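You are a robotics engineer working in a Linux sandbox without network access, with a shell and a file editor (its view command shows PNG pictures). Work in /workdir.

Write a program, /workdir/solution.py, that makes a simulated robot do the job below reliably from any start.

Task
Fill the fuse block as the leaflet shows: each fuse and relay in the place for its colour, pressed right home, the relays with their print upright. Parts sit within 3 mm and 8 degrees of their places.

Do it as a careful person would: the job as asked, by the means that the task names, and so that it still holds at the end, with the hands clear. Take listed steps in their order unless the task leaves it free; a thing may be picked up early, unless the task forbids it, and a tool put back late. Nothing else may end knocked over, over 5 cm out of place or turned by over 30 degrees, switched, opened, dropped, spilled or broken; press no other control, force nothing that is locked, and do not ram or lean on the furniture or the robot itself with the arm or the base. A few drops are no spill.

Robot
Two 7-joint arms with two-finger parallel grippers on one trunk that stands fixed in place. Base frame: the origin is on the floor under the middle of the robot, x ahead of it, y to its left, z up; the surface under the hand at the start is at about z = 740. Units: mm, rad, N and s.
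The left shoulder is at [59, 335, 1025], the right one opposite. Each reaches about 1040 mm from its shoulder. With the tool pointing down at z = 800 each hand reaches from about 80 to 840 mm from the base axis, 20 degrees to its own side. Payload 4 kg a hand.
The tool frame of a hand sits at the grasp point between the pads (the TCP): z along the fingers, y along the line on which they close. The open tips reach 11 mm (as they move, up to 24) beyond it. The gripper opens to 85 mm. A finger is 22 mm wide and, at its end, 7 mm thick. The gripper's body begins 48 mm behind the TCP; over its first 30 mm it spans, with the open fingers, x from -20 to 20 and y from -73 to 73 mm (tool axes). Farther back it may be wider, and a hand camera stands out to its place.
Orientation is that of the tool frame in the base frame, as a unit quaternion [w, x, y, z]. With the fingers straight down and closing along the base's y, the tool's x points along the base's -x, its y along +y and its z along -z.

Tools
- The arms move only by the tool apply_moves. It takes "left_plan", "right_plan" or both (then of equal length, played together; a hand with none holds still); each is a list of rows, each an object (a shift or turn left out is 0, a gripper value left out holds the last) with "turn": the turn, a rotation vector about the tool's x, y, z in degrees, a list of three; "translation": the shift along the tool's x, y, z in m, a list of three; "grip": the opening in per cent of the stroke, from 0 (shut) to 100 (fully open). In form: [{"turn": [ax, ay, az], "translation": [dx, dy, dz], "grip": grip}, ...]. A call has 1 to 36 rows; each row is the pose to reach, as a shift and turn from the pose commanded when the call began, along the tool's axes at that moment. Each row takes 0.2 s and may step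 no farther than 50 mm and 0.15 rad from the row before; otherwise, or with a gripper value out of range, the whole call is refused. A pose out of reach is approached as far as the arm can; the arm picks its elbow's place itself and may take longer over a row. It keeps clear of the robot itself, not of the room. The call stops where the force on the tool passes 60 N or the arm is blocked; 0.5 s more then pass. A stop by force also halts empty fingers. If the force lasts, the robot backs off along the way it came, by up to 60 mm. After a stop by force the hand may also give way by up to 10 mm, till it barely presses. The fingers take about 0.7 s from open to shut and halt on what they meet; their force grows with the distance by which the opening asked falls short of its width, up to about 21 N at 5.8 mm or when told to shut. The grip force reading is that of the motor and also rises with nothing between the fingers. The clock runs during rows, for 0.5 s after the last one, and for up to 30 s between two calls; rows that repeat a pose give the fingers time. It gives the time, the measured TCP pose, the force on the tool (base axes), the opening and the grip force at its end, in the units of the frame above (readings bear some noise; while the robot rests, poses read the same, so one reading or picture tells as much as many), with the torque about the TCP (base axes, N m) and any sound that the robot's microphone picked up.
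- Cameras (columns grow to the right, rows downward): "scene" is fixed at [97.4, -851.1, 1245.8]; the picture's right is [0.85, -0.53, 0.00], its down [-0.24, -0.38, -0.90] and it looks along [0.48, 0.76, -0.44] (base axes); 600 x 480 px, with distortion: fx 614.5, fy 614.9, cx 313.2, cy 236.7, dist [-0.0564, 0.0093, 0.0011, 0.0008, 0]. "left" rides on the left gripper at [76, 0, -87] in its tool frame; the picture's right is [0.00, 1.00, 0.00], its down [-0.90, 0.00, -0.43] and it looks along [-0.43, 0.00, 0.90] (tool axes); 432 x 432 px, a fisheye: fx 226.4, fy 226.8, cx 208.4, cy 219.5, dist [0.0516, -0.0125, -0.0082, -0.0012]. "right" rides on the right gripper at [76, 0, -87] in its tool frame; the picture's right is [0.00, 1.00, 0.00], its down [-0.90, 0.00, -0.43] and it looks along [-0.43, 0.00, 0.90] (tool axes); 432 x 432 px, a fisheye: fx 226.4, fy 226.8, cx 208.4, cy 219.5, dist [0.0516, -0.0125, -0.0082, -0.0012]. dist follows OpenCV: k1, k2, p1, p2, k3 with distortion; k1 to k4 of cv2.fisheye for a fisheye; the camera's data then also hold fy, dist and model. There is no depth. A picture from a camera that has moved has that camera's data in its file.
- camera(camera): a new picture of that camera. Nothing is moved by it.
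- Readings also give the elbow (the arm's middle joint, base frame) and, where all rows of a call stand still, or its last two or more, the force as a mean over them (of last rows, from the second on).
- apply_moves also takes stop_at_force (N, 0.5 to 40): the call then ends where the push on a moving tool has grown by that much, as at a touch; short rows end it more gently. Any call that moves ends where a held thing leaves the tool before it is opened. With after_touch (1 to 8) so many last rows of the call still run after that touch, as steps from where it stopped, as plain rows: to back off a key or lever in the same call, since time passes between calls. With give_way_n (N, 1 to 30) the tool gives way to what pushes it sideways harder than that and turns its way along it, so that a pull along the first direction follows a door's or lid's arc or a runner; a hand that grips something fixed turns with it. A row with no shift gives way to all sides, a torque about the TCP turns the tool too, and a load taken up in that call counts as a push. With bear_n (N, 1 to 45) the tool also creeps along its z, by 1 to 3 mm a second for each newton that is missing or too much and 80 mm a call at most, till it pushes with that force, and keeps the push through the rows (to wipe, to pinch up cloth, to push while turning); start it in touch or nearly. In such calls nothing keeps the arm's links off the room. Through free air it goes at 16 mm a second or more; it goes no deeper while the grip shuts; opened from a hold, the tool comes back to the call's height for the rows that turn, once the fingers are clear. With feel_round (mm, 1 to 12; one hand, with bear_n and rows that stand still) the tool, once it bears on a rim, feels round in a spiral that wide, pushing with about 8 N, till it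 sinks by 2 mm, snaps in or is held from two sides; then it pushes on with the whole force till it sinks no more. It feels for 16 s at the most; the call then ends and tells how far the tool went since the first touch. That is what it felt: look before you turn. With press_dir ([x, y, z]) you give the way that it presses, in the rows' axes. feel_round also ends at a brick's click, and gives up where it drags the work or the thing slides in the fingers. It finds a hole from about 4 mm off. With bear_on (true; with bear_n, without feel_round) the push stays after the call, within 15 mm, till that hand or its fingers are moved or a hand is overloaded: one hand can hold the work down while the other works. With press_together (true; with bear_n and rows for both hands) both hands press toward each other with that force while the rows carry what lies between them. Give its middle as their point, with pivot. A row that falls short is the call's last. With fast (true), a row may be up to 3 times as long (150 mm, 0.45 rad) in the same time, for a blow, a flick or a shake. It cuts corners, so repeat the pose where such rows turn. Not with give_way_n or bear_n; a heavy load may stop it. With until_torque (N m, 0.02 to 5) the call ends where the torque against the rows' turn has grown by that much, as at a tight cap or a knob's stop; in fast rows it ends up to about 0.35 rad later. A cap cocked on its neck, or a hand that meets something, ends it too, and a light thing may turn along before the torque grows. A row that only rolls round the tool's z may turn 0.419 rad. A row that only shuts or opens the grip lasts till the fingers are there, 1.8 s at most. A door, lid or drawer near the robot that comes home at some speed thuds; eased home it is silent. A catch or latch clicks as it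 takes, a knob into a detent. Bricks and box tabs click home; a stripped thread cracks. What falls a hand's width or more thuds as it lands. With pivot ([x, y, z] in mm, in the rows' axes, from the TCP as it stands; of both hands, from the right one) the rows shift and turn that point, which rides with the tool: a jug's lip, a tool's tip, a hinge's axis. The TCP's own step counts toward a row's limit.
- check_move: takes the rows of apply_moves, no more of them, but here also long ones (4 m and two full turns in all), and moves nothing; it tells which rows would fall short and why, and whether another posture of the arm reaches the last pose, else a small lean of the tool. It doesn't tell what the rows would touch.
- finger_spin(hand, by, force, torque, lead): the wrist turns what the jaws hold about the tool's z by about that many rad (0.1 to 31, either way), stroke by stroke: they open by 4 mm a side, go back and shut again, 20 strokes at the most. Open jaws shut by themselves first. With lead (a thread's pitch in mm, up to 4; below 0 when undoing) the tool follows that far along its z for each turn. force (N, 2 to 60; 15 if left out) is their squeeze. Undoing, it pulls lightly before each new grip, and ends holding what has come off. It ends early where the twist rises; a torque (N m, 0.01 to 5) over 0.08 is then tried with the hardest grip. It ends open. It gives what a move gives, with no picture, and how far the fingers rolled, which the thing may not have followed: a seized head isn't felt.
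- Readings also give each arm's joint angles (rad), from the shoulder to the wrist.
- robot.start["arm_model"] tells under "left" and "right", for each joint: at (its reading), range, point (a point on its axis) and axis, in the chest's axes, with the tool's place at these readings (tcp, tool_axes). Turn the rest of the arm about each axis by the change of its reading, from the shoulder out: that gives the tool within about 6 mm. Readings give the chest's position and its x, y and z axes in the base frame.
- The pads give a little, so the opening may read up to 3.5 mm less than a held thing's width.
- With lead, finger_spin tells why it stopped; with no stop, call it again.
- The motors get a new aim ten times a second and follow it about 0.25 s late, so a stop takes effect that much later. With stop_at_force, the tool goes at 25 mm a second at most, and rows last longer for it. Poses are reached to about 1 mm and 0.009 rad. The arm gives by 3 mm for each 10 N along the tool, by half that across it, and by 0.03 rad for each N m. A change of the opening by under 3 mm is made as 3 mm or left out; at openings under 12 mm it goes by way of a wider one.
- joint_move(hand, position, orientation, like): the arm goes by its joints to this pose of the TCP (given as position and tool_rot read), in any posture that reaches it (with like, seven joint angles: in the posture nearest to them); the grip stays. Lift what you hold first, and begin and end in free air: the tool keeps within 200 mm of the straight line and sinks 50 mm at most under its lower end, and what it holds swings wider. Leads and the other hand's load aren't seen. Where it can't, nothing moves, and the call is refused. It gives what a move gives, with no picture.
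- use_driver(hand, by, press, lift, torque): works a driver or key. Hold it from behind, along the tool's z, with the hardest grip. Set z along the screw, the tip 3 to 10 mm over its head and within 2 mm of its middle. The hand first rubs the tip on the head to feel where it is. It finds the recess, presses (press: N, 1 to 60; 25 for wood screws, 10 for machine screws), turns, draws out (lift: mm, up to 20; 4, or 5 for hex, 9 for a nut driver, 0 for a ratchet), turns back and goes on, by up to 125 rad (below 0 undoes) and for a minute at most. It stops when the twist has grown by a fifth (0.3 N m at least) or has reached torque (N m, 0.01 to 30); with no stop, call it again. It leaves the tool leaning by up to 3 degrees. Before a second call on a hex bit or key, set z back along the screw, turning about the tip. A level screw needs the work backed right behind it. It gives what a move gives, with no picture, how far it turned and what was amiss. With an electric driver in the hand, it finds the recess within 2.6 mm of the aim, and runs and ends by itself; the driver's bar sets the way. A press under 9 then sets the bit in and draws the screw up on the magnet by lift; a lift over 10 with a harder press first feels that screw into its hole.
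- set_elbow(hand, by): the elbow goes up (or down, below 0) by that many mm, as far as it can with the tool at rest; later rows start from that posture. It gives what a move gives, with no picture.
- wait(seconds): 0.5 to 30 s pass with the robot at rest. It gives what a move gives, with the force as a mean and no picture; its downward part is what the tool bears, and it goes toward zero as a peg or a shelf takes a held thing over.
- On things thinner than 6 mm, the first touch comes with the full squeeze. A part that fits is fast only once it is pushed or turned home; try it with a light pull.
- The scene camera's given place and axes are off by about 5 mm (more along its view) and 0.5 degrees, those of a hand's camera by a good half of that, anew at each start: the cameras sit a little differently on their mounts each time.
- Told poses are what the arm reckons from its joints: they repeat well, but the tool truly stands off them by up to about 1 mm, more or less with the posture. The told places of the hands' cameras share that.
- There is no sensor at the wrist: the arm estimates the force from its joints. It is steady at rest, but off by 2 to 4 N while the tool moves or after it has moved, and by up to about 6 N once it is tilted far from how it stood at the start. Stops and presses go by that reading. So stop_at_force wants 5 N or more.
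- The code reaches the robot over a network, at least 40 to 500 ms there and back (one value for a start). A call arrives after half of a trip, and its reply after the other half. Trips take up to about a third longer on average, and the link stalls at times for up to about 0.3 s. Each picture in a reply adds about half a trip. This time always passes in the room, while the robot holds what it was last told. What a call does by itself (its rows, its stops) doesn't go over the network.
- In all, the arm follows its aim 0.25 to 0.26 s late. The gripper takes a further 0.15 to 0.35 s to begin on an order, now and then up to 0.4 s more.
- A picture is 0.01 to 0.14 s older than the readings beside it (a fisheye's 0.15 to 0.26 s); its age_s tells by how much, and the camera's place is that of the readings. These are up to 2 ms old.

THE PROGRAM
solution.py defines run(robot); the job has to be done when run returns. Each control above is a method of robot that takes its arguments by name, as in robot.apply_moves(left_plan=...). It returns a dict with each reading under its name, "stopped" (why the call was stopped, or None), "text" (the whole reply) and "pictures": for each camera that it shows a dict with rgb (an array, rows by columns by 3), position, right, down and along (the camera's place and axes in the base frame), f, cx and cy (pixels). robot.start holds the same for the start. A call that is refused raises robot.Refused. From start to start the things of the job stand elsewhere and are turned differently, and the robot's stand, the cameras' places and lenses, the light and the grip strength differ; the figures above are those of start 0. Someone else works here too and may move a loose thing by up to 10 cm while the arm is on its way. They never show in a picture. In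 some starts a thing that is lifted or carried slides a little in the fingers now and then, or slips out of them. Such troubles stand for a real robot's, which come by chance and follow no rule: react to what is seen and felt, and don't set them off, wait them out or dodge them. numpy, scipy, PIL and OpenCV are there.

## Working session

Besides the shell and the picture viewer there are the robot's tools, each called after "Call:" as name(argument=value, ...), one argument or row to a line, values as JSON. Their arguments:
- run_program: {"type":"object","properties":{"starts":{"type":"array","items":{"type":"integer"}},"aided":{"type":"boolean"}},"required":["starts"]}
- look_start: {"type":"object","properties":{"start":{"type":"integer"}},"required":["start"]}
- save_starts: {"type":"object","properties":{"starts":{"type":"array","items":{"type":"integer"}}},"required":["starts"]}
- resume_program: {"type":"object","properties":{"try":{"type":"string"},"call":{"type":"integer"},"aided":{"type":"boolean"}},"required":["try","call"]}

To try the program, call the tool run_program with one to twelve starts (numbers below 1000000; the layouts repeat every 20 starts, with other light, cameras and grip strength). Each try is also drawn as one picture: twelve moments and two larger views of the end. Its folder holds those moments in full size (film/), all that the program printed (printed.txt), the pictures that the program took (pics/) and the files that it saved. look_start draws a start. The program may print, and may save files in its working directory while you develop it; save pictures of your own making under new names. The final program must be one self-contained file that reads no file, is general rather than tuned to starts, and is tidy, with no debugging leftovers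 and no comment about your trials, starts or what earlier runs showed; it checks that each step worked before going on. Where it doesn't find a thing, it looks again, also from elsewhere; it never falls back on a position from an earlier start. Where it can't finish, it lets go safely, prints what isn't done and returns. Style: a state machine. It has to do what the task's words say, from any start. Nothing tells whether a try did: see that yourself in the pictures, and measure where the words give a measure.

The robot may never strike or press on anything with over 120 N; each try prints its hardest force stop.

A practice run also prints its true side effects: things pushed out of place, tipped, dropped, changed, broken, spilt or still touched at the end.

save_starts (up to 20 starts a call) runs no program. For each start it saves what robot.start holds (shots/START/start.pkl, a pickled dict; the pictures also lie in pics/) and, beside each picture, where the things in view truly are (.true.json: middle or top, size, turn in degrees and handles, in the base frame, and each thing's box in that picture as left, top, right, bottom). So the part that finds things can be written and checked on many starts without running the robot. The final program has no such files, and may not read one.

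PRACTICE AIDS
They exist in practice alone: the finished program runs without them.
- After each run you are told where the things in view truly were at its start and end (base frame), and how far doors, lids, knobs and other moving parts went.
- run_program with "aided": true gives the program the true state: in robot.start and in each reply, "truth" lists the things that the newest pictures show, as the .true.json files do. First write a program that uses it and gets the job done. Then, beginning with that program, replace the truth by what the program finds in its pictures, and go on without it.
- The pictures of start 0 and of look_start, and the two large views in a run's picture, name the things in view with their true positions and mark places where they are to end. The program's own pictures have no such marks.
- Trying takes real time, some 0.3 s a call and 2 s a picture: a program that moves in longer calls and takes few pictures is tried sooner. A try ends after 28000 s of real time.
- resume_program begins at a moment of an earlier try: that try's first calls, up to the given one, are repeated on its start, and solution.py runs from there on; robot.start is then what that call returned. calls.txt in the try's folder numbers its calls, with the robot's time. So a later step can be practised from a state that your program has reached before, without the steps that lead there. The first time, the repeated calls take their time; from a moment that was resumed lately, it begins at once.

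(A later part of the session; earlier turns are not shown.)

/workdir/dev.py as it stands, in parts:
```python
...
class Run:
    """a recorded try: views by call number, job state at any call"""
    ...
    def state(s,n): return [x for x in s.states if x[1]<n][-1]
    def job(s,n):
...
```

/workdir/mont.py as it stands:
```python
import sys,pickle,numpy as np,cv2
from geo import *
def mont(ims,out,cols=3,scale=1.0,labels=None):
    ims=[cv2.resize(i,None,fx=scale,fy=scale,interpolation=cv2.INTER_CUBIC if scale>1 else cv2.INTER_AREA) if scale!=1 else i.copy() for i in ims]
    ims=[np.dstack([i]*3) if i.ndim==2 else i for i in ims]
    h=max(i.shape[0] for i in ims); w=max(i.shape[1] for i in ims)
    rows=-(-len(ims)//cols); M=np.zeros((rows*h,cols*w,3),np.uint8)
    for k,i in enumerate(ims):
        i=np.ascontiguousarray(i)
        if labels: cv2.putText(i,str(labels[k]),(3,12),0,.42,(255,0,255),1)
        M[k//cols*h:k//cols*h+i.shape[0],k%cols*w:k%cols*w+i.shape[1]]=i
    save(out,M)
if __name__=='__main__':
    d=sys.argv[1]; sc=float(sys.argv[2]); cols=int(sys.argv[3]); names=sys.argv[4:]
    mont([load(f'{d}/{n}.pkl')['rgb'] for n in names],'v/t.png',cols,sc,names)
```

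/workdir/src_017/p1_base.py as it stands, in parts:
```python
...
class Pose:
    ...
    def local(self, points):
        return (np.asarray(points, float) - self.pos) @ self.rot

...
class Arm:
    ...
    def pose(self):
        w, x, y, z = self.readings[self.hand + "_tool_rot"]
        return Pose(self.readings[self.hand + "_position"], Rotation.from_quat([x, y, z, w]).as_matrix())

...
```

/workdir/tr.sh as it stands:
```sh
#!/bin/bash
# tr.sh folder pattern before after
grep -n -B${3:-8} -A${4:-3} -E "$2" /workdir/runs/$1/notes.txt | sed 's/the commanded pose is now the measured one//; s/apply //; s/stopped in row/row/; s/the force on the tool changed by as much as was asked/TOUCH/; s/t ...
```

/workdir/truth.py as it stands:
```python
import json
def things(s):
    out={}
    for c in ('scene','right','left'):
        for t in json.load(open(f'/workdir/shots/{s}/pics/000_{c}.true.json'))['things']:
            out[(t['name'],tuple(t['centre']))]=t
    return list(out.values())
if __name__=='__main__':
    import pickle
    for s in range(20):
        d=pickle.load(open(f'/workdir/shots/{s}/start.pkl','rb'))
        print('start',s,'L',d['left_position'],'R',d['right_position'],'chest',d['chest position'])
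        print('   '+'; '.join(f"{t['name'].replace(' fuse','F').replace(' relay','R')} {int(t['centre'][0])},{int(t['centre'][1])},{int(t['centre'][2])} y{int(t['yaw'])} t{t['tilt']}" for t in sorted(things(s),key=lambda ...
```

Call:
run_program(
  starts=[22,23,27,35,37,38,39,21],
  aided=true,
)

```text
start 22: the program ran to its end; ended at 1033 s after 584 calls; force stops 0; side effects: none; picture: runs/017_start22/film.png
truly, at the start (base frame, mm): orange fuse middle [550.0, 241.0, 765.0], turned 90.0 degrees; yellow fuse middle [331.0, 346.0, 744.0], turned 114.0 degrees; red fuse middle [550.0, 169.0, 765.0], turned 90.0 degrees; green fuse middle [575.0, 462.0, 744.0], turned -12.0 degrees; blue fuse middle [550.0, 313.0, 765.0], turned 90.0 degrees; green fuse middle [550.0, 205.0, 765.0], turned 90.0 degrees; blue fuse middle [340.0, 435.0, 744.0], turned 163.0 degrees; yellow fuse middle [351.0, 162.0, 744.0], turned 15.0 degrees; orange fuse middle [384.0, 210.0, 744.0], turned -86.0 degrees; red fuse middle [634.0, 329.0, 744.0], turned 163.0 degrees; grey relay middle [397.0, -317.0, 768.0], turned -18.0 degrees; white relay middle [421.0, -185.0, 754.0], turned 139.0 degrees; white relay middle [609.0, -316.0, 754.0], turned -86.0 degrees; grey relay middle [483.0, -190.0, 754.0], turned -136.0 degrees; fuse stand middle [440.0, 280.0, 750.0], turned -90.0 degrees; fuse stand middle [550.0, 241.0, 750.0], turned -90.0 degrees
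truly, at the end (base frame, mm): orange fuse middle [500.0, 5.0, 778.0], turned 90.0 degrees; yellow fuse middle [558.0, 67.0, 778.0], turned 90.0 degrees; red fuse middle [500.0, -26.0, 778.0], turned 90.0 degrees; green fuse middle [558.0, 5.0, 778.0], turned 90.0 degrees; blue fuse middle [500.0, 67.0, 778.0], turned 90.0 degrees; green fuse middle [500.0, 98.0, 778.0], turned 90.0 degrees; blue fuse middle [558.0, -26.0, 778.0], turned 90.0 degrees; yellow fuse middle [500.0, 36.0, 778.0], turned 90.0 degrees; orange fuse middle [558.0, 98.0, 778.0], turned 90.0 degrees; red fuse middle [558.0, 36.0, 778.0], turned 90.0 degrees; grey relay middle [500.0, -130.0, 782.0], turned 90.0 degrees; white relay middle [500.0, -76.0, 782.0], turned 90.0 degrees; white relay middle [558.0, -130.0, 782.0], turned 90.0 degrees; grey relay middle [558.0, -76.0, 782.0], turned 90.0 degrees; relay stand middle [409.0, -342.0, 750.0], turned -69.0 degrees; fuse stand middle [440.0, 280.0, 750.0], turned -90.0 degrees
to fill: 2 yellow, 8 yellow, 0 green, 10 green, 3 orange, 7 orange, 4 red, 9 red, 1 blue, 11 blue, 6 grey, 12 grey, 5 white, 13 white
show: the part has slipped out of the fingers
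done: every socket is filled
calls 584 sim 1033.0 real 1474 cpu 66

start 23: the program ran to its end; ended at 1441 s after 752 calls; force stops 1, the hardest at 60 N; side effects: none; picture: runs/017_start23/film.png
truly, at the start (base frame, mm): orange fuse middle [499.0, 259.0, 744.0], turned 79.0 degrees; yellow fuse middle [359.0, 226.0, 744.0], turned 86.0 degrees; red fuse middle [617.0, 203.0, 744.0], turned -59.0 degrees; green fuse middle [432.0, 384.0, 744.0], turned -12.0 degrees; blue fuse middle [566.0, 364.0, 744.0], turned 56.0 degrees; green fuse middle [566.0, 210.0, 765.0], turned 95.0 degrees; blue fuse middle [370.0, 318.0, 744.0], turned -45.0 degrees; yellow fuse middle [412.0, 32.0, 744.0], turned 131.0 degrees; orange fuse middle [344.0, 89.0, 744.0], turned -93.0 degrees; red fuse middle [508.0, 410.0, 744.0], turned -136.0 degrees; grey relay middle [368.0, -419.0, 754.0], turned 34.0 degrees; white relay middle [364.0, -263.0, 754.0], turned -126.0 degrees; white relay middle [580.0, -468.0, 754.0], turned 146.0 degrees; grey relay middle [510.0, -254.0, 754.0], turned 66.0 degrees; fuse stand middle [440.0, 230.0, 750.0], turned -90.0 degrees; fuse stand middle [563.0, 246.0, 750.0], turned -85.0 degrees
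truly, at the end (base frame, mm): orange fuse middle [558.0, 48.0, 778.0], turned 90.0 degrees; yellow fuse middle [500.0, -14.0, 778.0], turned 90.0 degrees; red fuse middle [558.0, -14.0, 779.0], turned 90.0 degrees; green fuse middle [558.0, -45.0, 778.0], turned 90.0 degrees; blue fuse middle [500.0, 17.0, 778.0], turned 90.0 degrees; green fuse middle [500.0, 48.0, 778.0], turned 90.0 degrees; blue fuse middle [558.0, -76.0, 778.0], turned 90.0 degrees; yellow fuse middle [558.0, 17.0, 778.0], turned 90.0 degrees; orange fuse middle [500.0, -45.0, 778.0], turned 90.0 degrees; red fuse middle [500.0, -76.0, 778.0], turned 90.0 degrees; grey relay middle [500.0, -180.0, 782.0], turned 90.0 degrees; white relay middle [558.0, -180.0, 781.0], turned 90.0 degrees; white relay middle [500.0, -126.0, 782.0], turned 90.0 degrees; grey relay middle [558.0, -126.0, 782.0], turned 90.0 degrees; fuse stand middle [440.0, 230.0, 750.0], turned -90.0 degrees; relay stand middle [440.0, -355.0, 750.0], turned -90.0 degrees
to fill: 2 yellow, 8 yellow, 0 green, 10 green, 3 orange, 7 orange, 4 red, 9 red, 1 blue, 11 blue, 6 grey, 12 grey, 5 white, 13 white
hand_over: the part has slipped out of the fingers
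hand_over: the part has slipped out of the fingers
insert: the part has slipped out of the fingers
done: every socket is filled
calls 752 sim 1440.5 real 1862 cpu 76

start 27: the program ran to its end; ended at 1220 s after 675 calls; force stops 0; side effects: none; picture: runs/017_start27/film.png
truly, at the start (base frame, mm): orange fuse middle [537.0, 373.0, 744.0], turned 129.0 degrees; yellow fuse middle [410.0, 319.0, 744.0], turned -114.0 degrees; red fuse middle [535.0, 310.0, 744.0], turned 178.0 degrees; green fuse middle [489.0, 435.0, 746.0], turned 95.0 degrees; blue fuse middle [695.0, 353.0, 744.0], turned 176.0 degrees; green fuse middle [641.0, 245.0, 744.0], turned 170.0 degrees; blue fuse middle [490.0, 366.0, 765.0], turned 90.0 degrees; yellow fuse middle [422.0, 260.0, 744.0], turned -82.0 degrees; orange fuse middle [471.0, 113.0, 744.0], turned -44.0 degrees; red fuse middle [590.0, 366.0, 765.0], turned 90.0 degrees; grey relay middle [436.0, -296.0, 754.0], turned 34.0 degrees; white relay middle [437.0, -126.0, 754.0], turned 38.0 degrees; white relay middle [569.0, -261.0, 754.0], turned 62.0 degrees; grey relay middle [576.0, -168.0, 754.0], turned -17.0 degrees; fuse stand middle [490.0, 330.0, 750.0], turned -90.0 degrees; fuse stand middle [590.0, 330.0, 750.0], turned -90.0 degrees
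truly, at the end (base frame, mm): orange fuse middle [550.0, 55.0, 778.0], turned 90.0 degrees; yellow fuse middle [608.0, 117.0, 778.0], turned -90.0 degrees; red fuse middle [608.0, 86.0, 778.0], turned 90.0 degrees; green fuse middle [608.0, 55.0, 778.0], turned 90.0 degrees; blue fuse middle [608.0, 24.0, 778.0], turned 90.0 degrees; green fuse middle [550.0, 148.0, 778.0], turned 90.0 degrees; blue fuse middle [550.0, 117.0, 778.0], turned 90.0 degrees; yellow fuse middle [550.0, 86.0, 778.0], turned 90.0 degrees; orange fuse middle [608.0, 148.0, 778.0], turned -90.0 degrees; red fuse middle [550.0, 24.0, 778.0], turned 90.0 degrees; grey relay middle [608.0, -26.0, 782.0], turned 90.0 degrees; white relay middle [550.0, -26.0, 782.0], turned 90.0 degrees; white relay middle [608.0, -80.0, 782.0], turned 90.0 degrees; grey relay middle [550.0, -80.0, 782.0], turned 90.0 degrees; fuse stand middle [490.0, 330.0, 750.0], turned -90.0 degrees; relay stand middle [521.0, -280.0, 750.0], turned -73.0 degrees
to fill: 2 yellow, 8 yellow, 0 green, 10 green, 3 orange, 7 orange, 4 red, 9 red, 1 blue, 11 blue, 6 grey, 12 grey, 5 white, 13 white
insert: the part has slipped out of the fingers
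done: every socket is filled
calls 675 sim 1220.0 real 1646 cpu 68

start 35: the program ran to its end; ended at 1440 s after 705 calls; force stops 0; side effects: none; picture: runs/017_start35/film.png
truly, at the start (base frame, mm): orange fuse middle [446.0, 302.0, 744.0], turned 2.0 degrees; yellow fuse middle [282.0, 309.0, 744.0], turned -103.0 degrees; red fuse middle [453.0, 214.0, 744.0], turned 177.0 degrees; green fuse middle [434.0, 390.0, 744.0], turned -115.0 degrees; blue fuse middle [632.0, 341.0, 744.0], turned 17.0 degrees; green fuse middle [551.0, 255.0, 744.0], turned -81.0 degrees; blue fuse middle [312.0, 387.0, 744.0], turned -102.0 degrees; yellow fuse middle [320.0, 144.0, 744.0], turned 10.0 degrees; orange fuse middle [385.0, 209.0, 744.0], turned -74.0 degrees; red fuse middle [623.0, 282.0, 744.0], turned -92.0 degrees; grey relay middle [442.0, -361.0, 754.0], turned -95.0 degrees; white relay middle [410.0, -183.0, 754.0], turned 21.0 degrees; white relay middle [488.0, -378.0, 754.0], turned -128.0 degrees; grey relay middle [585.0, -272.0, 754.0], turned -31.0 degrees; fuse stand middle [490.0, 330.0, 750.0], turned -90.0 degrees; fuse leaflet middle [667.0, 2.0, 873.0], turned -94.0 degrees
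truly, at the end (base frame, mm): orange fuse middle [450.0, 55.0, 778.0], turned 90.0 degrees; yellow fuse middle [508.0, 117.0, 778.0], turned 90.0 degrees; red fuse middle [508.0, 86.0, 778.0], turned 90.0 degrees; green fuse middle [508.0, 55.0, 778.0], turned 90.0 degrees; blue fuse middle [508.0, 24.0, 778.0], turned 90.0 degrees; green fuse middle [450.0, 148.0, 778.0], turned 90.0 degrees; blue fuse middle [450.0, 117.0, 778.0], turned 90.0 degrees; yellow fuse middle [450.0, 86.0, 778.0], turned 90.0 degrees; orange fuse middle [508.0, 148.0, 778.0], turned 90.0 degrees; red fuse middle [450.0, 24.0, 778.0], turned 90.0 degrees; grey relay middle [508.0, -26.0, 782.0], turned 90.0 degrees; white relay middle [508.0, -80.0, 782.0], turned 90.0 degrees; white relay middle [450.0, -26.0, 782.0], turned 90.0 degrees; grey relay middle [450.0, -80.0, 782.0], turned 90.0 degrees; fuse stand middle [390.0, 330.0, 750.0], turned -90.0 degrees; relay stand middle [344.0, -231.0, 750.0], turned -117.0 degrees
to fill: 2 yellow, 8 yellow, 0 green, 10 green, 3 orange, 7 orange, 4 red, 9 red, 1 blue, 11 blue, 6 grey, 12 grey, 5 white, 13 white
done: every socket is filled
calls 705 sim 1439.6 real 1829 cpu 64

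start 37: the program ran to its end; ended at 1367 s after 760 calls; force stops 0; side effects: none; picture: runs/017_start37/film.png
truly, at the start (base frame, mm): orange fuse middle [600.0, 258.0, 765.0], turned 85.0 degrees; yellow fuse middle [339.0, 236.0, 744.0], turned -156.0 degrees; red fuse middle [545.0, 102.0, 747.0], turned 45.0 degrees; green fuse middle [471.0, 405.0, 744.0], turned -29.0 degrees; blue fuse middle [547.0, 338.0, 744.0], turned -15.0 degrees; green fuse middle [597.0, 222.0, 765.0], turned 85.0 degrees; blue fuse middle [488.0, 308.0, 744.0], turned 9.0 degrees; yellow fuse middle [357.0, 112.0, 744.0], turned 177.0 degrees; orange fuse middle [429.0, 95.0, 744.0], turned 108.0 degrees; red fuse middle [604.0, 294.0, 765.0], turned 85.0 degrees; grey relay middle [412.0, -475.0, 754.0], turned 121.0 degrees; white relay middle [476.0, -367.0, 754.0], turned -32.0 degrees; white relay middle [588.0, -392.0, 754.0], turned 81.0 degrees; grey relay middle [551.0, -318.0, 754.0], turned -139.0 degrees; fuse stand middle [440.0, 230.0, 750.0], turned -90.0 degrees; fuse leaflet middle [724.0, -68.0, 873.0], turned -88.0 degrees
truly, at the end (base frame, mm): orange fuse middle [500.0, -45.0, 778.0], turned 90.0 degrees; yellow fuse middle [500.0, -14.0, 778.0], turned 90.0 degrees; red fuse middle [558.0, -14.0, 778.0], turned 90.0 degrees; green fuse middle [558.0, -45.0, 778.0], turned 90.0 degrees; green fuse middle [500.0, 48.0, 778.0], turned 90.0 degrees; blue fuse middle [500.0, 17.0, 778.0], turned 90.0 degrees; yellow fuse middle [558.0, 17.0, 778.0], turned 90.0 degrees; orange fuse middle [558.0, 48.0, 778.0], turned 90.0 degrees; red fuse middle [500.0, -76.0, 778.0], turned 90.0 degrees; relay stand middle [420.0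, -369.0, 750.0], turned -123.0 degrees; fuse stand middle [600.0, 258.0, 750.0], turned -95.0 degrees; relay stand middle [543.0, -397.0, 750.0], turned -92.0 degrees; fuse stand middle [440.0, 230.0, 750.0], turned -90.0 degrees
to fill: 2 yellow, 8 yellow, 0 green, 10 green, 3 orange, 7 orange, 4 red, 9 red, 1 blue, 11 blue, 6 grey, 12 grey, 5 white, 13 white
insert: the part has slipped out of the fingers
no white relay is known that can be taken
no white relay is known that can be taken
no white relay is known that can be taken
no white relay is known that can be taken
not done: the white relay of socket 5
calls 760 sim 1366.1 real 1855 cpu 91

start 38: the program ran to its end; ended at 1232 s after 722 calls; force stops 0; side effects: none; picture: runs/017_start38/film.png
truly, at the start (base frame, mm): orange fuse middle [499.0, 177.0, 744.0], turned -79.0 degrees; yellow fuse middle [384.0, 177.0, 744.0], turned 41.0 degrees; red fuse middle [381.0, -75.0, 744.0], turned -177.0 degrees; green fuse middle [350.0, 239.0, 744.0], turned 158.0 degrees; blue fuse middle [491.0, 218.0, 744.0], turned -78.0 degrees; green fuse middle [539.0, 181.0, 765.0], turned -83.0 degrees; blue fuse middle [358.0, 295.0, 744.0], turned -161.0 degrees; yellow fuse middle [370.0, -3.0, 744.0], turned -72.0 degrees; orange fuse middle [353.0, 99.0, 744.0], turned 83.0 degrees; red fuse middle [626.0, 234.0, 744.0], turned 101.0 degrees; grey relay middle [383.0, -470.0, 754.0], turned -88.0 degrees; white relay middle [344.0, -318.0, 754.0], turned 144.0 degrees; white relay middle [456.0, -498.0, 754.0], turned 106.0 degrees; grey relay middle [557.0, -322.0, 754.0], turned 103.0 degrees; fuse stand middle [440.0, 180.0, 750.0], turned -90.0 degrees; fuse stand middle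 [540.0, 180.0, 750.0], turned -90.0 degrees
truly, at the end (base frame, mm): orange fuse middle [558.0, -2.0, 778.0], turned 90.0 degrees; yellow fuse middle [558.0, -33.0, 778.0], turned 90.0 degrees; red fuse middle [558.0, -64.0, 778.0], turned -90.0 degrees; green fuse middle [558.0, -95.0, 778.0], turned 90.0 degrees; blue fuse middle [558.0, -126.0, 778.0], turned 90.0 degrees; green fuse middle [500.0, -2.0, 778.0], turned -90.0 degrees; blue fuse middle [500.0, -33.0, 778.0], turned 90.0 degrees; yellow fuse middle [500.0, -64.0, 779.0], turned -90.0 degrees; orange fuse middle [500.0, -95.0, 778.0], turned 90.0 degrees; red fuse middle [500.0, -126.0, 778.0], turned 90.0 degrees; grey relay middle [558.0, -176.0, 782.0], turned 90.0 degrees; white relay middle [558.0, -230.0, 782.0], turned 90.0 degrees; white relay middle [500.0, -176.0, 782.0], turned 90.0 degrees; grey relay middle [500.0, -230.0, 781.0], turned 90.0 degrees; fuse stand middle [440.0, 180.0, 750.0], turned -90.0 degrees; relay stand middle [440.0, -405.0, 750.0], turned -90.0 degrees
to fill: 2 yellow, 8 yellow, 0 green, 10 green, 3 orange, 7 orange, 4 red, 9 red, 1 blue, 11 blue, 6 grey, 12 grey, 5 white, 13 white
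approach: the blue fuse isn't where it was
approach: the grey relay isn't where it was
done: every socket is filled
calls 722 sim 1231.6 real 1699 cpu 67

start 39: the program ran to its end; ended at 1211 s after 656 calls; force stops 0; side effects: none; picture: runs/017_start39/film.png
truly, at the start (base frame, mm): orange fuse middle [691.0, 346.0, 744.0], turned 127.0 degrees; yellow fuse middle [490.0, 342.0, 744.0], turned 69.0 degrees; red fuse middle [522.0, 267.0, 744.0], turned -22.0 degrees; green fuse middle [421.0, 498.0, 744.0], turned 66.0 degrees; blue fuse middle [540.0, 452.0, 765.0], turned 90.0 degrees; green fuse middle [619.0, 250.0, 744.0], turned -105.0 degrees; blue fuse middle [374.0, 370.0, 744.0], turned 58.0 degrees; yellow fuse middle [328.0, 179.0, 744.0], turned 11.0 degrees; orange fuse middle [423.0, 232.0, 744.0], turned 154.0 degrees; red fuse middle [540.0, 416.0, 765.0], turned 90.0 degrees; grey relay middle [356.0, -196.0, 754.0], turned -99.0 degrees; white relay middle [366.0, -96.0, 754.0], turned 91.0 degrees; white relay middle [523.0, -211.0, 768.0], turned 55.0 degrees; grey relay middle [559.0, -158.0, 768.0], turned 55.0 degrees; fuse stand middle [440.0, 380.0, 750.0], turned -90.0 degrees; fuse stand middle [540.0, 380.0, 750.0], turned -90.0 degrees
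truly, at the end (base frame, mm): orange fuse middle [500.0, 105.0, 778.0], turned 90.0 degrees; yellow fuse middle [500.0, 136.0, 778.0], turned 90.0 degrees; red fuse middle [558.0, 136.0, 778.0], turned 90.0 degrees; green fuse middle [500.0, 198.0, 778.0], turned 90.0 degrees; blue fuse middle [500.0, 167.0, 778.0], turned 90.0 degrees; green fuse middle [558.0, 105.0, 778.0], turned 90.0 degrees; blue fuse middle [558.0, 74.0, 779.0], turned 90.0 degrees; yellow fuse middle [558.0, 167.0, 778.0], turned -90.0 degrees; orange fuse middle [558.0, 198.0, 778.0], turned 90.0 degrees; red fuse middle [500.0, 74.0, 778.0], turned 90.0 degrees; grey relay middle [558.0, 24.0, 782.0], turned 90.0 degrees; white relay middle [558.0, -30.0, 782.0], turned 90.0 degrees; white relay middle [500.0, 24.0, 782.0], turned 90.0 degrees; grey relay middle [500.0, -30.0, 782.0], turned 90.0 degrees; fuse stand middle [440.0, 380.0, 750.0], turned -90.0 degrees; relay stand middle [440.0, -205.0, 750.0], turned -90.0 degrees
to fill: 2 yellow, 8 yellow, 0 green, 10 green, 3 orange, 7 orange, 4 red, 9 red, 1 blue, 11 blue, 6 grey, 12 grey, 5 white, 13 white
hand_over: the part has slipped out of the fingers
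hand_over: the part has slipped out of the fingers
done: every socket is filled
calls 656 sim 1210.6 real 1663 cpu 73

start 21: the program ran to its end; ended at 1353 s after 654 calls; force stops 0; side effects: none; picture: runs/017_start21/film.png
truly, at the start (base frame, mm): orange fuse middle [540.0, 280.0, 765.0], turned 90.0 degrees; yellow fuse middle [454.0, 406.0, 744.0], turned 150.0 degrees; red fuse middle [501.0, 180.0, 744.0], turned 111.0 degrees; green fuse middle [522.0, 500.0, 744.0], turned 142.0 degrees; blue fuse middle [637.0, 370.0, 744.0], turned 68.0 degrees; green fuse middle [383.0, 194.0, 744.0], turned 176.0 degrees; blue fuse middle [355.0, 372.0, 744.0], turned -79.0 degrees; yellow fuse middle [380.0, 248.0, 744.0], turned 61.0 degrees; orange fuse middle [375.0, 300.0, 744.0], turned 0.0 degrees; red fuse middle [489.0, 380.0, 744.0], turned 13.0 degrees; grey relay middle [462.0, -316.0, 754.0], turned 20.0 degrees; white relay middle [352.0, -193.0, 754.0], turned -63.0 degrees; white relay middle [614.0, -304.0, 754.0], turned -38.0 degrees; grey relay middle [522.0, -217.0, 754.0], turned -39.0 degrees; fuse stand middle [440.0, 280.0, 750.0], turned -90.0 degrees; fuse stand middle [540.0, 280.0, 750.0], turned -90.0 degrees
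truly, at the end (base frame, mm): orange fuse middle [500.0, 5.0, 778.0], turned 90.0 degrees; yellow fuse middle [558.0, 67.0, 778.0], turned 90.0 degrees; red fuse middle [558.0, 36.0, 778.0], turned 90.0 degrees; green fuse middle [558.0, 5.0, 778.0], turned 90.0 degrees; blue fuse middle [558.0, -26.0, 778.0], turned 90.0 degrees; green fuse middle [500.0, 98.0, 778.0], turned 90.0 degrees; blue fuse middle [500.0, 67.0, 778.0], turned 90.0 degrees; yellow fuse middle [500.0, 36.0, 778.0], turned 90.0 degrees; orange fuse middle [558.0, 98.0, 778.0], turned 90.0 degrees; red fuse middle [500.0, -26.0, 778.0], turned 90.0 degrees; grey relay middle [558.0, -76.0, 782.0], turned 90.0 degrees; white relay middle [500.0, -76.0, 782.0], turned 90.0 degrees; white relay middle [558.0, -130.0, 782.0], turned 90.0 degrees; grey relay middle [500.0, -130.0, 782.0], turned 90.0 degrees; fuse stand middle [440.0, 280.0, 750.0], turned -90.0 degrees; fuse stand middle [540.0, 280.0, 750.0], turned -90.0 degrees
to fill: 2 yellow, 8 yellow, 0 green, 10 green, 3 orange, 7 orange, 4 red, 9 red, 1 blue, 11 blue, 6 grey, 12 grey, 5 white, 13 white
pick: the fingers shut to 0.0 mm on the green fuse
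done: every socket is filled
calls 654 sim 1353.0 real 1760 cpu 65
```

```bash
cd /workdir; ./tr.sh 017_start37 'TROUBLE' 12 6 220; ./tr.sh 017_start23 'passed|60 N|force on the tool (pas|ex)' 10 8 220; grep -n "stopped\|force" runs/017_start23/notes.txt | grep -v stop_at_force | cut -c1-260 | head; python3 - <<'E'
from dev import *
r=Run('017_start37')
seen={}
for n,(name,kw,x) in enumerate(r.log):
    for t in x.get('truth') or []:
        if t['name']=='white relay':
            k=(t['name'],tuple(np.round(np.array(t['centre'])/6)))
            if k not in seen and n>480: seen[k]=1; print(n,x.get('time'),t['name'],t['centre'],t['yaw'],t['tilt'])
E
```

```text
687-   [567] l 1 t 1089.7 p [415.8, -53.2, 811.9] F [0.0, 2.1, -3.4] op 28.0 q [0.18, 0.94, -0.19, 2.09, -1.8, 0.87, 1.48] 
688-   [568] r 1 t 1091.0 p [415.7, -85.5, 815.7] F [-1.1, 0.0, -0.4] op 36.8 q [0.21, 0.61, -0.05, 2.12, -1.09, 0.55, -0.83] 
689-   [569] r 3 t 1092.5 p [415.7, -102.2, 845.8] F [-0.3, -0.8, -0.7] op 36.8 q [0.2, 0.53, 0.01, 2.11, -0.98, 0.64, -0.92] 
690-inspect t1092.5 n569 white s5 at [ 611.1 -397.5  754.4] pins [ 2. 10. -0.] sc 1.80 held [ 0.3  0.  19.5] [-0. -0. 57.]
691-   [570] camera right
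692-   [571] r 3 t 1094.3 p [415.5, -125.1, 803.6] F [-0.1, -0.2, 0.4] op 36.8 q [0.1, 0.63, -0.04, 2.15, -1.09, 0.56, -0.71] 
693-   [572] camera right
694-rolls [ 71.  57. 101.  40.]
695-insert t1094.3 n572 white s5 at [ 611.1 -397.5  754.4] pins [ 2. 10. -0.] sc 1.80 held [ 0.3  0.  19.5] [-0. -0. 57.]
696-   [573] r 12 t 1098.3 p [401.1, -480.8, 884.1] F [-1.2, -0.9, -1.1] op 36.8 q [-0.53, 0.6, 0.31, 1.77, -0.55, 1.26, -0.45] 
697-   [574] l 2 t 1099.5 p [415.5, -53.2, 847.6] F [-0.9, 1.1, -4.2] op 28.0 q [0.17, 0.84, -0.2, 2.11, -1.75, 0.85, 1.37] 
698-   [575] joint l 0 t 1103.0 p [441.5, -104.4, 870.8] F [-0.1, 1.7, -3.9] op 0.0 q [0.48, 0.85, 0.04, 1.47, -0.95, 1.12, 1.41] stopped (left hand): the held thing left the tool;  heard=thud
699:TROUBLE the part has slipped out of the fingers
700-recover t1103.0 n575 white s5 at [ 611.1 -397.5  754.4] pins [ 2. 10. -0.] sc 1.80 held [ 0.3  0.  19.5] [-0. -0. 57.]
701-   [576] l 1 t 1104.0 p [441.5, -104.5, 871.8] F [0.2, 0.9, -3.4] op 0.0 q [0.48, 0.85, 0.04, 1.47, -0.95, 1.13, 1.41]  heard=thud
702-   [577] l 1 t 1105.4 p [441.5, -104.5, 871.8] F [0.1, 0.9, -3.4] op 9.9 q [0.48, 0.85, 0.04, 1.47, -0.95, 1.13, 1.41] 
703-search t1105.4 n577 white s5 at [ 611.1 -397.5  754.4] pins [ 2. 10. -0.] sc 1.80
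704-   [578] joint l 0 t 1110.3 p [400.5, 340.0, 884.8] F [-0.4, -2.0, -1.3] op 9.9 q [-0.03, 0.31, 0.0, 2.09, -0.01, 0.74, 0.04] 
705-   [579] joint r 0 t 1114.7 p [336.2, -24.6, 874.2] F [0.3, 0.7, -0.5] op 36.8 q [0.82, 0.46, -0.01, 1.88, 0.01, 0.8, -0.84] 
1-find_block t0 n0 
2-   [1] camera left
3-   [2] camera right
4-   [3] l 6 t 5.0 p [399.4, 339.4, 884.1] F [-0.9, 0.3, 0.6] op 85.2 q [-0.6, 0.41, -0.75, 2.07, 0.4, 0.8, 2.75] 
5-   [4] joint r 0 t 14.2 p [470.4, -99.7, 913.9] F [0.5, -0.1, 1.9] op 85.2 q [0.52, 0.51, 0.01, 1.62, -0.01, 1.01, -0.5] 
6-   [5] camera right
7-   [6] r 5 t 17.4 p [530.4, -153.6, 823.7] F [0.5, -2.1, 0.7] op 0.0 q [0.37, 0.7, 0.02, 1.62, -0.02, 0.82, -0.35] 
8-   [7] r 12 stop_at_force t 20.0 p [530.6, -153.9, 797.8] F [-1.1, -1.8, 1.5] op 0.0 q [0.37, 0.74, 0.02, 1.63, -0.02, 0.76, -0.35] row 9 (right hand): TOUCH; 
9:   [8] r 7 bear_n t 21.7 p [531.2, -154.7, 798.0] F [-0.2, -1.0, 1.5] op 0.0 q [0.37, 0.74, 0.02, 1.64, -0.02, 0.76, -0.34] row 5 (right hand): the force on the tool passed its limit at 60 N (the readings are from afte
10-   [9] r 3 t 23.0 p [531.3, -154.3, 837.7] F [0.1, 0.6, 1.0] op 0.0 q [0.37, 0.68, 0.02, 1.6, -0.02, 0.86, -0.35] 
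11-calibrate t23.0 n9 
12-   [10] r 5 t 24.8 p [471.0, -129.5, 844.0] F [-0.6, -1.7, 0.8] op 85.2 q [0.46, 0.59, 0.01, 1.76, -0.02, 0.79, -0.43] 
13-   [11] camera right
14-   [12] r 5 t 26.8 p [470.4, -60.0, 904.0] F [-0.3, -1.3, 0.0] op 84.7 q [0.59, 0.56, 0.01, 1.57, -0.01, 1.01, -0.56] 
15-   [13] camera right
16-   [14] joint r 0 t 33.4 p [531.0, -170.9, 914.3] F [1.5, 0.5, 0.0] op 84.7 q [0.3, 0.56, -0.03, 1.53, 0.02, 1.05, 1.24] 
17-   [15] camera right
9:   [8] apply r 7 bear_n t 21.7 p [531.2, -154.7, 798.0] F [-0.2, -1.0, 1.5] op 0.0 q [0.37, 0.74, 0.02, 1.64, -0.02, 0.76, -0.34] stopped in row 5 (right hand): the force on the tool passed its limit at 60 N (the readings are from after the stop); the comman
132:   [121] apply r 7 bear_n t 223.3 p [500.1, -14.1, 803.7] F [-0.5, -0.9, 1.9] op 8.9 q [0.62, 0.8, 0.01, 1.48, -0.01, 0.86, -0.62] stopped in row 7 (right hand): it sank and bears again, or is held from two sides; the commanded pose is now the measured one
178:   [159] apply r 7 bear_n t 291.9 p [557.8, 17.0, 803.3] F [0.6, -2.2, 1.5] op 8.9 q [0.61, 0.94, 0.0, 1.18, 0.0, 1.03, -0.61] stopped in row 7 (right hand): it sank and bears again, or is held from two sides; the commanded pose is now the measured one the
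200:   [175] apply l 7 bear_n t 321.1 p [499.7, 47.8, 804.8] F [0.0, 1.0, 1.7] op 8.9 q [0.57, 0.77, 0.0, 1.55, 0.0, 0.83, -0.57] stopped in row 7 (left hand): it sank and bears again, or is held from two sides; the commanded pose is now the measured one the l
244:   [211] apply r 7 bear_n t 382.2 p [558.2, -45.0, 804.7] F [0.8, -1.9, 1.0] op 8.9 q [0.52, 0.86, 0.0, 1.34, -0.01, 0.94, -0.51] stopped in row 7 (right hand): it sank and bears again, or is held from two sides; the commanded pose is now the measured one 
290:   [249] apply r 7 bear_n t 453.4 p [500.0, -44.9, 803.4] F [-0.8, -0.7, 0.2] op 8.9 q [0.57, 0.77, 0.0, 1.55, -0.0, 0.82, -0.57] stopped in row 7 (right hand): it sank and bears again, or is held from two sides; the commanded pose is now the measured one 
351:   [299] apply r 7 bear_n t 547.2 p [558.1, 48.2, 804.9] F [-0.8, -1.3, 1.3] op 8.9 q [0.66, 0.97, 0.03, 1.09, -0.02, 1.08, -0.64] stopped in row 7 (right hand): it sank and bears again, or is held from two sides; the commanded pose is now the measured one
372:   [314] joint l 0 t 580.5 p [506.4, 373.9, 836.3] F [-0.4, 0.3, 1.4] op 0.0 q [-0.06, 0.61, 0.07, 1.76, -0.05, 0.81, 2.26] stopped (left hand): the held thing left the tool; the commanded pose is now the measured one
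431:   [364] apply r 7 bear_n t 676.3 p [499.4, -75.9, 807.1] F [0.7, -1.2, 0.6] op 8.9 q [0.52, 0.74, 0.0, 1.59, -0.01, 0.82, -0.51] stopped in row 7 (right hand): it sank and bears again, or is held from two sides; the commanded pose is now the measured one 
492:   [414] apply r 7 bear_n t 772.2 p [558.1, -13.7, 804.5] F [-0.1, -1.3, -0.1] op 8.9 q [0.57, 0.9, 0.02, 1.25, -0.01, 0.99, -0.56] stopped in row 7 (right hand): it sank and bears again, or is held from two sides; the commanded pose is now the measured on
481 921.8 white relay [476.0, -367.0, 754.0] -32.0 90
481 921.8 white relay [588.0, -392.0, 754.0] 81.0 90
492 940.6 white relay [476.0, -365.0, 799.0] -162.0 90
493 941.8 white relay [476.0, -365.0, 827.0] -12.0 90
494 944.6 white relay [418.0, -70.0, 827.0] 168.0 90
495 945.9 white relay [418.0, -71.0, 783.0] 179.0 90
496 948.3 white relay [418.0, -71.0, 754.0] 169.0 90
508 978.9 white relay [418.0, -71.0, 799.0] -96.0 90
510 982.4 white relay [414.0, -70.0, 831.0] 68.0 72
511 984.9 white relay [415.0, -67.0, 830.0] 90.0 60
512 986.1 white relay [415.0, -66.0, 799.0] 90.0 60
527 1008.4 white relay [415.0, -66.0, 835.0] 90.0 60
528 1012.0 white relay [480.0, -121.0, 842.0] 93.0 37
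529 1014.2 white relay [517.0, -150.0, 840.0] 92.0 19
530 1016.1 white relay [558.0, -179.0, 832.0] 90.0 0
531 1017.3 white relay [557.0, -180.0, 820.0] 90.0 0
532 1018.6 white relay [558.0, -180.0, 798.0] 90.0 0
533 1022.9 white relay [558.0, -180.0, 782.0] 90.0 0
544 1041.6 white relay [613.0, -393.0, 754.0] 125.0 90
556 1062.8 white relay [612.0, -394.0, 799.0] -179.0 90
557 1064.2 white relay [573.0, -394.0, 826.0] 72.0 90
558 1068.7 white relay [493.0, -232.0, 830.0] -88.0 89
560 1075.1 white relay [416.0, -74.0, 799.0] -90.0 60
574 1099.5 white relay [415.0, -75.0, 835.0] -90.0 60
575 1103.0 white relay [205.0, -138.0, 536.0] 121.0 9
576 1104.0 white relay [149.0, -82.0, 60.0] -26.0 90
```

View /workdir/runs/017_start37/film.png

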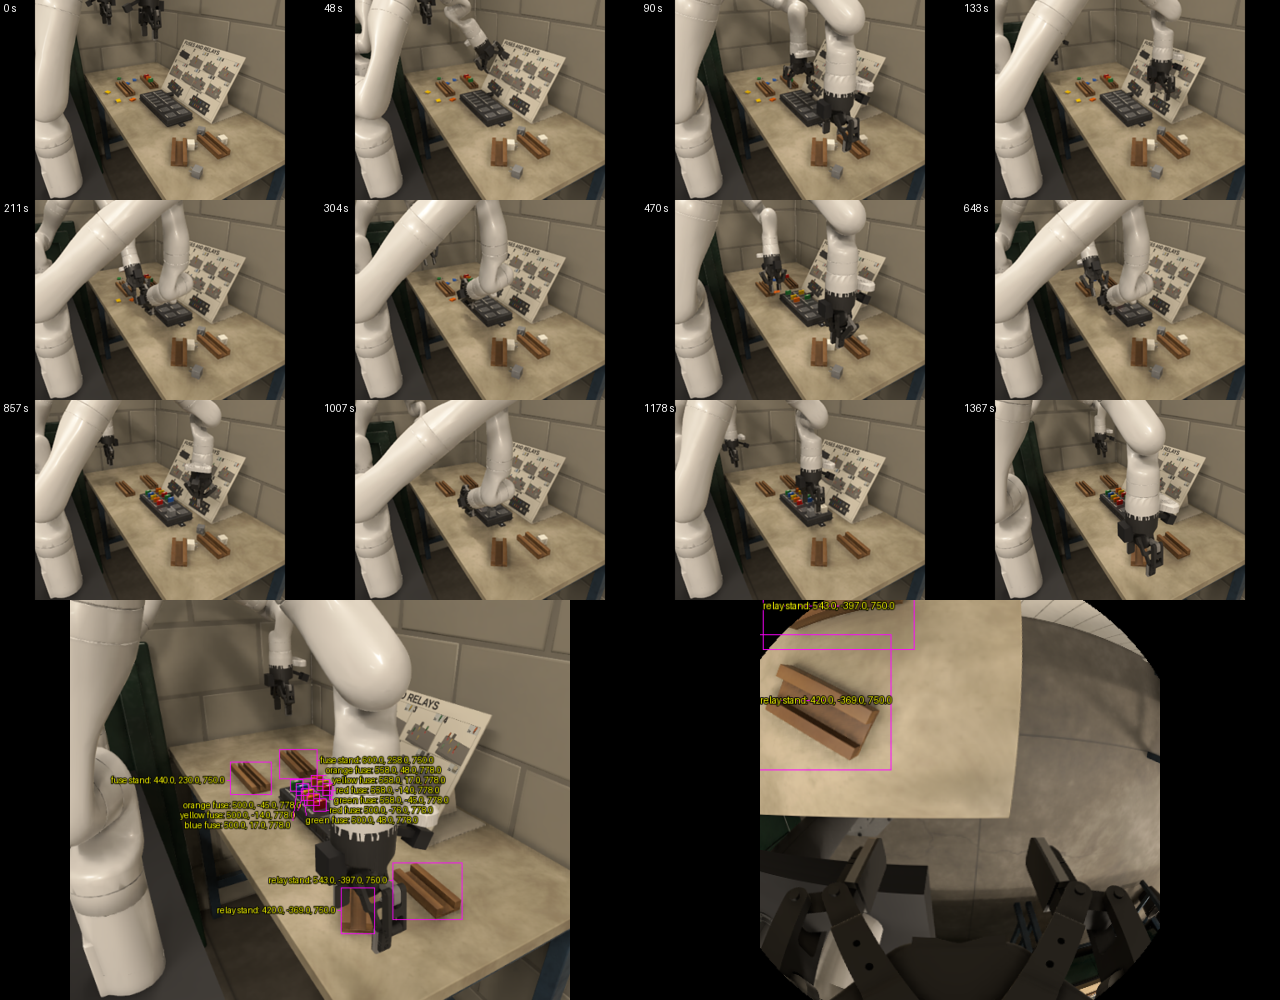

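```bash
cd /workdir; cat > t43.py <<'E'
"""slips: where, how far the part went"""
from dev import *
runs=0
for f in sorted(glob.glob('runs/01[4-9]_start*/log.pkl')+glob.glob('runs/0[2-9]*_start*/log.pkl')):
    if sys.argv[1:] and not any(a in f for a in sys.argv[1:]): continue
    r=Run(os.path.dirname(f)); runs+=1
    for n,(name,kw,x) in enumerate(r.log):
        if 'left the tool' in (x.get('stopped') or ''):
            st=r.state(n); j=r.job(n); h=kw.get('hand') or ('left' if 'left_plan' in kw else 'right')
            nm=str(j.part); a=j.arms[h]; p=(a.pose*j.held).pos if j.held else a.pose.pos
            before=[t for t in r.log[st[1]][2].get('truth') or [] if t['name']==nm]
            T=[t for m in range(n+1,min(n+14,len(r.log))) for t in r.log[m][2].get('truth') or [] if t['name']==nm and (t['centre'][2]<760 or t['tilt']>5)]
            t=min(T,key=lambda t:np.linalg.norm(np.array(t['centre'])-p),default=None)
            print(f[5:-8].ljust(12),st[0].ljust(9),name[:5],nm.ljust(12),'at',np.round(j.block.local(p)+(0,0,34)).astype(int),'->',t and (np.round(j.block.local(t['centre'])+(0,0,34)).astype(int),t['tilt'],round(math.dist(t['centre'][:2],p[:2]))))
print(runs)
E
python3 t43.py; grep -h "7 bear_n" runs/017_start*/notes.txt | grep -v "sank\|feel" | sed 's/ q \[[^]]*\]//' | cut -c1-170
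```

```text
014_start0   hand_over apply green fuse   at [-146  -39  109] -> (array([-342,  152, -677]), 180, 273)
014_start2   hand_over joint orange fuse  at [-133   81  142] -> (array([-106,  161,    4]), 87, 84)
015_start1   hand_over joint green fuse   at [-116    1   85] -> (array([-93,   9,   4]), 87, 24)
015_start1   hand_over joint green fuse   at [-118    9   84] -> (array([-109,  -29,    4]), 87, 39)
015_start11  hand_over joint red fuse     at [-99  56  85] -> (array([-99,  68,   4]), 87, 13)
015_start16  insert    joint blue fuse    at [-81  44  99] -> (array([-148,   97,    3]), 87, 85)
015_start16  hand_over joint grey relay   at [-116   -1   93] -> (array([-119, -109,   13]), 90, 108)
016_start0   hand_over apply blue fuse    at [ 37 358  78] -> (array([105, 357,   4]), 87, 68)
016_start0   insert    joint grey relay   at [-97 -31  99] -> (array([-158,  -43,   14]), 90, 62)
016_start4   hand_over joint yellow fuse  at [-137   64   83] -> (array([-105,  121,    4]), 87, 66)
017_start22  show      joint grey relay   at [-123   -7  101] -> (array([-110,  -43,   14]), 90, 38)
017_start23  hand_over joint red fuse     at [-19 449  76] -> (array([-40, 439,   4]), 87, 23)
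017_start23  hand_over joint blue fuse    at [-132  140   83] -> (array([-101,  187,    4]), 87, 57)
017_start23  insert    joint white relay  at [-97 -46 116] -> (array([-215,    8,   14]), 90, 130)
017_start27  insert    joint grey relay   at [-88 -53 107] -> (array([-85, -22,  14]), 90, 31)
017_start37  insert    joint white relay  at [-96 -47 117] -> (array([-382,  -11, -680]), 90, 288)
017_start39  hand_over joint orange fuse  at [-123   27   87] -> (array([-111, -125,    4]), 87, 152)
017_start39  hand_over joint orange fuse  at [-127  -36   85] -> (array([-95, -57,   4]), 87, 38)
31
   [7] apply r 7 bear_n t 21.7 p [528.7, -105.4, 797.9] F [-2.4, -1.9, 10.1] op 0.0 
   [361] apply l 7 bear_n t 714.0 p [503.2, 174.3, 771.6] F [-1.8, 1.7, 10.4] op 0.0 
   [522] apply r 7 bear_n t 1043.7 p [458.6, -318.8, 791.9] F [-0.2, -0.3, 8.3] op 0.0 
   [596] apply l 7 bear_n t 1227.4 p [500.4, -76.7, 808.7] F [-4.0, 10.6, 9.4] op 28.0  the left tool went since the first touch=[0.5, -0.6, -3.5]
   [603] apply l 7 bear_n t 1248.4 p [500.1, -76.2, 828.1] F [-3.4, 4.1, 9.3] op 0.0 
   [604] apply l 7 bear_n t 1250.7 p [499.7, -75.3, 824.0] F [-9.9, 11.1, 36.5] op 0.0  heard=snap
   [7] apply r 7 bear_n t 19.6 p [535.3, -103.1, 798.1] F [-2.4, -0.5, 9.1] op 0.0 
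   [237] apply l 7 bear_n t 385.6 p [384.2, 218.3, 771.1] F [-3.8, -0.1, 9.6] op 0.0 
   [458] apply r 7 bear_n t 762.3 p [486.9, -186.4, 791.9] F [-1.4, -0.5, 11.1] op 0.0 
   [8] apply r 7 bear_n t 21.7 p [531.2, -154.7, 798.0] F [-0.2, -1.0, 1.5] op 0.0 stopped in row 5 (right hand): the force on the tool passed its limit at 60 N (the read
   [261] apply l 7 bear_n t 475.8 p [497.6, 252.8, 771.5] F [-2.7, 1.2, 11.7] op 0.0 
   [376] apply l 7 bear_n t 697.8 p [614.6, 208.4, 771.2] F [-4.3, 1.7, 10.2] op 0.0 
   [657] apply r 7 bear_n t 1243.0 p [586.5, -472.0, 791.9] F [-1.9, -1.5, 10.0] op 0.0 
   [8] apply r 7 bear_n t 21.6 p [579.0, -47.5, 798.0] F [-1.4, -1.5, 9.8] op 0.0 
   [300] apply l 7 bear_n t 534.3 p [540.4, 368.1, 771.5] F [-2.6, 0.5, 11.0] op 0.0 
   [539] apply l 7 bear_n t 956.0 p [493.6, 12.9, 792.2] F [0.1, 2.9, 9.6] op 0.0 
   [624] apply r 7 bear_n t 1114.8 p [568.4, -266.7, 791.7] F [-1.8, -2.2, 9.1] op 0.0 
   [7] apply r 7 bear_n t 21.1 p [480.6, -55.4, 797.7] F [-2.6, -1.7, 9.7] op 0.0 
   [134] apply l 7 bear_n t 245.1 p [281.9, 317.5, 773.8] F [3.9, -0.7, 11.3] op 0.0 
   [222] apply l 7 bear_n t 421.0 p [436.6, 396.6, 771.7] F [-0.3, 0.7, 9.9] op 0.0 
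   [402] apply l 7 bear_n t 778.6 p [460.8, 214.3, 772.6] F [-0.5, 0.6, 10.8] op 0.0 
   [553] apply l 7 bear_n t 1084.9 p [450.8, -80.5, 809.1] F [-7.5, 10.5, 10.4] op 28.0  the left tool went since the first touch=[0.6, -0.6, -3.5]
   [560] apply l 7 bear_n t 1105.0 p [450.1, -79.7, 828.1] F [-1.3, 2.7, 10.3] op 0.0 
   [561] apply l 7 bear_n t 1107.2 p [449.7, -78.6, 823.9] F [-9.2, 11.1, 37.1] op 0.0  heard=snap
   [648] apply r 7 bear_n t 1300.0 p [412.0, -190.0, 791.7] F [-1.1, -1.0, 9.9] op 0.0 
   [686] apply l 7 bear_n t 1396.8 p [508.2, -80.1, 811.8] F [-2.2, 2.5, 8.7] op 28.0  the left tool went since the first touch=[0.1, 0.1, -3.0]
   [693] apply l 7 bear_n t 1417.4 p [507.9, -79.6, 828.3] F [-1.3, 2.9, 9.6] op 0.0 
   [694] apply l 7 bear_n t 1419.5 p [507.8, -79.4, 824.0] F [-8.7, 11.1, 36.3] op 0.0  heard=snap
   [7] apply r 7 bear_n t 20.5 p [530.0, -152.2, 798.1] F [-4.2, -1.9, 10.3] op 0.0 
   [442] apply r 7 bear_n t 840.7 p [554.4, -312.8, 791.9] F [-2.9, 0.5, 9.0] op 0.0 
   [543] apply r 7 bear_n t 1038.8 p [587.3, -396.1, 791.9] F [-1.4, 1.2, 10.3] op 0.0 
   [8] apply r 7 bear_n t 20.3 p [532.0, -199.3, 798.3] F [-3.4, -0.2, 10.2] op 0.0 
   [262] apply l 7 bear_n t 418.7 p [497.8, 183.5, 771.7] F [-3.7, 3.4, 9.9] op 0.0 
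   [272] apply l 7 bear_n t 438.9 p [495.9, 277.0, 771.6] F [-3.4, 0.8, 10.1] op 0.0 
   [550] apply r 7 bear_n t 921.2 p [501.4, -228.9, 809.4] F [-9.9, -7.7, 12.1] op 28.0  the right tool went since the first touch=[1.1, 0.8, -3.7]
   [556] apply r 7 bear_n t 930.3 p [500.6, -230.8, 828.1] F [-1.7, 1.3, 9.8] op 0.0 
   [557] apply r 7 bear_n t 932.3 p [500.3, -231.9, 824.1] F [-10.0, -2.2, 36.3] op 0.0  heard=snap
   [566] apply r 7 bear_n t 946.0 p [383.5, -463.7, 791.9] F [-0.8, 2.3, 8.7] op 0.0 
   [7] apply r 7 bear_n t 20.0 p [525.7, -2.9, 797.6] F [-2.8, -2.3, 10.6] op 0.0 
   [133] apply l 7 bear_n t 226.9 p [488.6, 336.6, 772.0] F [-1.0, -0.7, 10.0] op 0.0 
   [143] apply l 7 bear_n t 248.8 p [489.5, 433.1, 771.7] F [-1.8, -0.5, 9.3] op 0.0 
   [413] apply l 7 bear_n t 745.7 p [517.5, 269.5, 771.9] F [-1.3, -1.0, 9.7] op 0.0 
   [569] apply l 7 bear_n t 1031.9 p [558.9, 23.3, 809.1] F [-10.2, 8.9, 10.6] op 28.1  the left tool went since the first touch=[0.8, -0.8, -3.6]
   [576] apply l 7 bear_n t 1051.8 p [558.1, 24.8, 828.2] F [-2.5, 0.5, 10.6] op 0.0 
   [577] apply l 7 bear_n t 1053.9 p [558.1, 25.6, 824.0] F [-11.6, 7.9, 35.9] op 0.0  heard=snap
```

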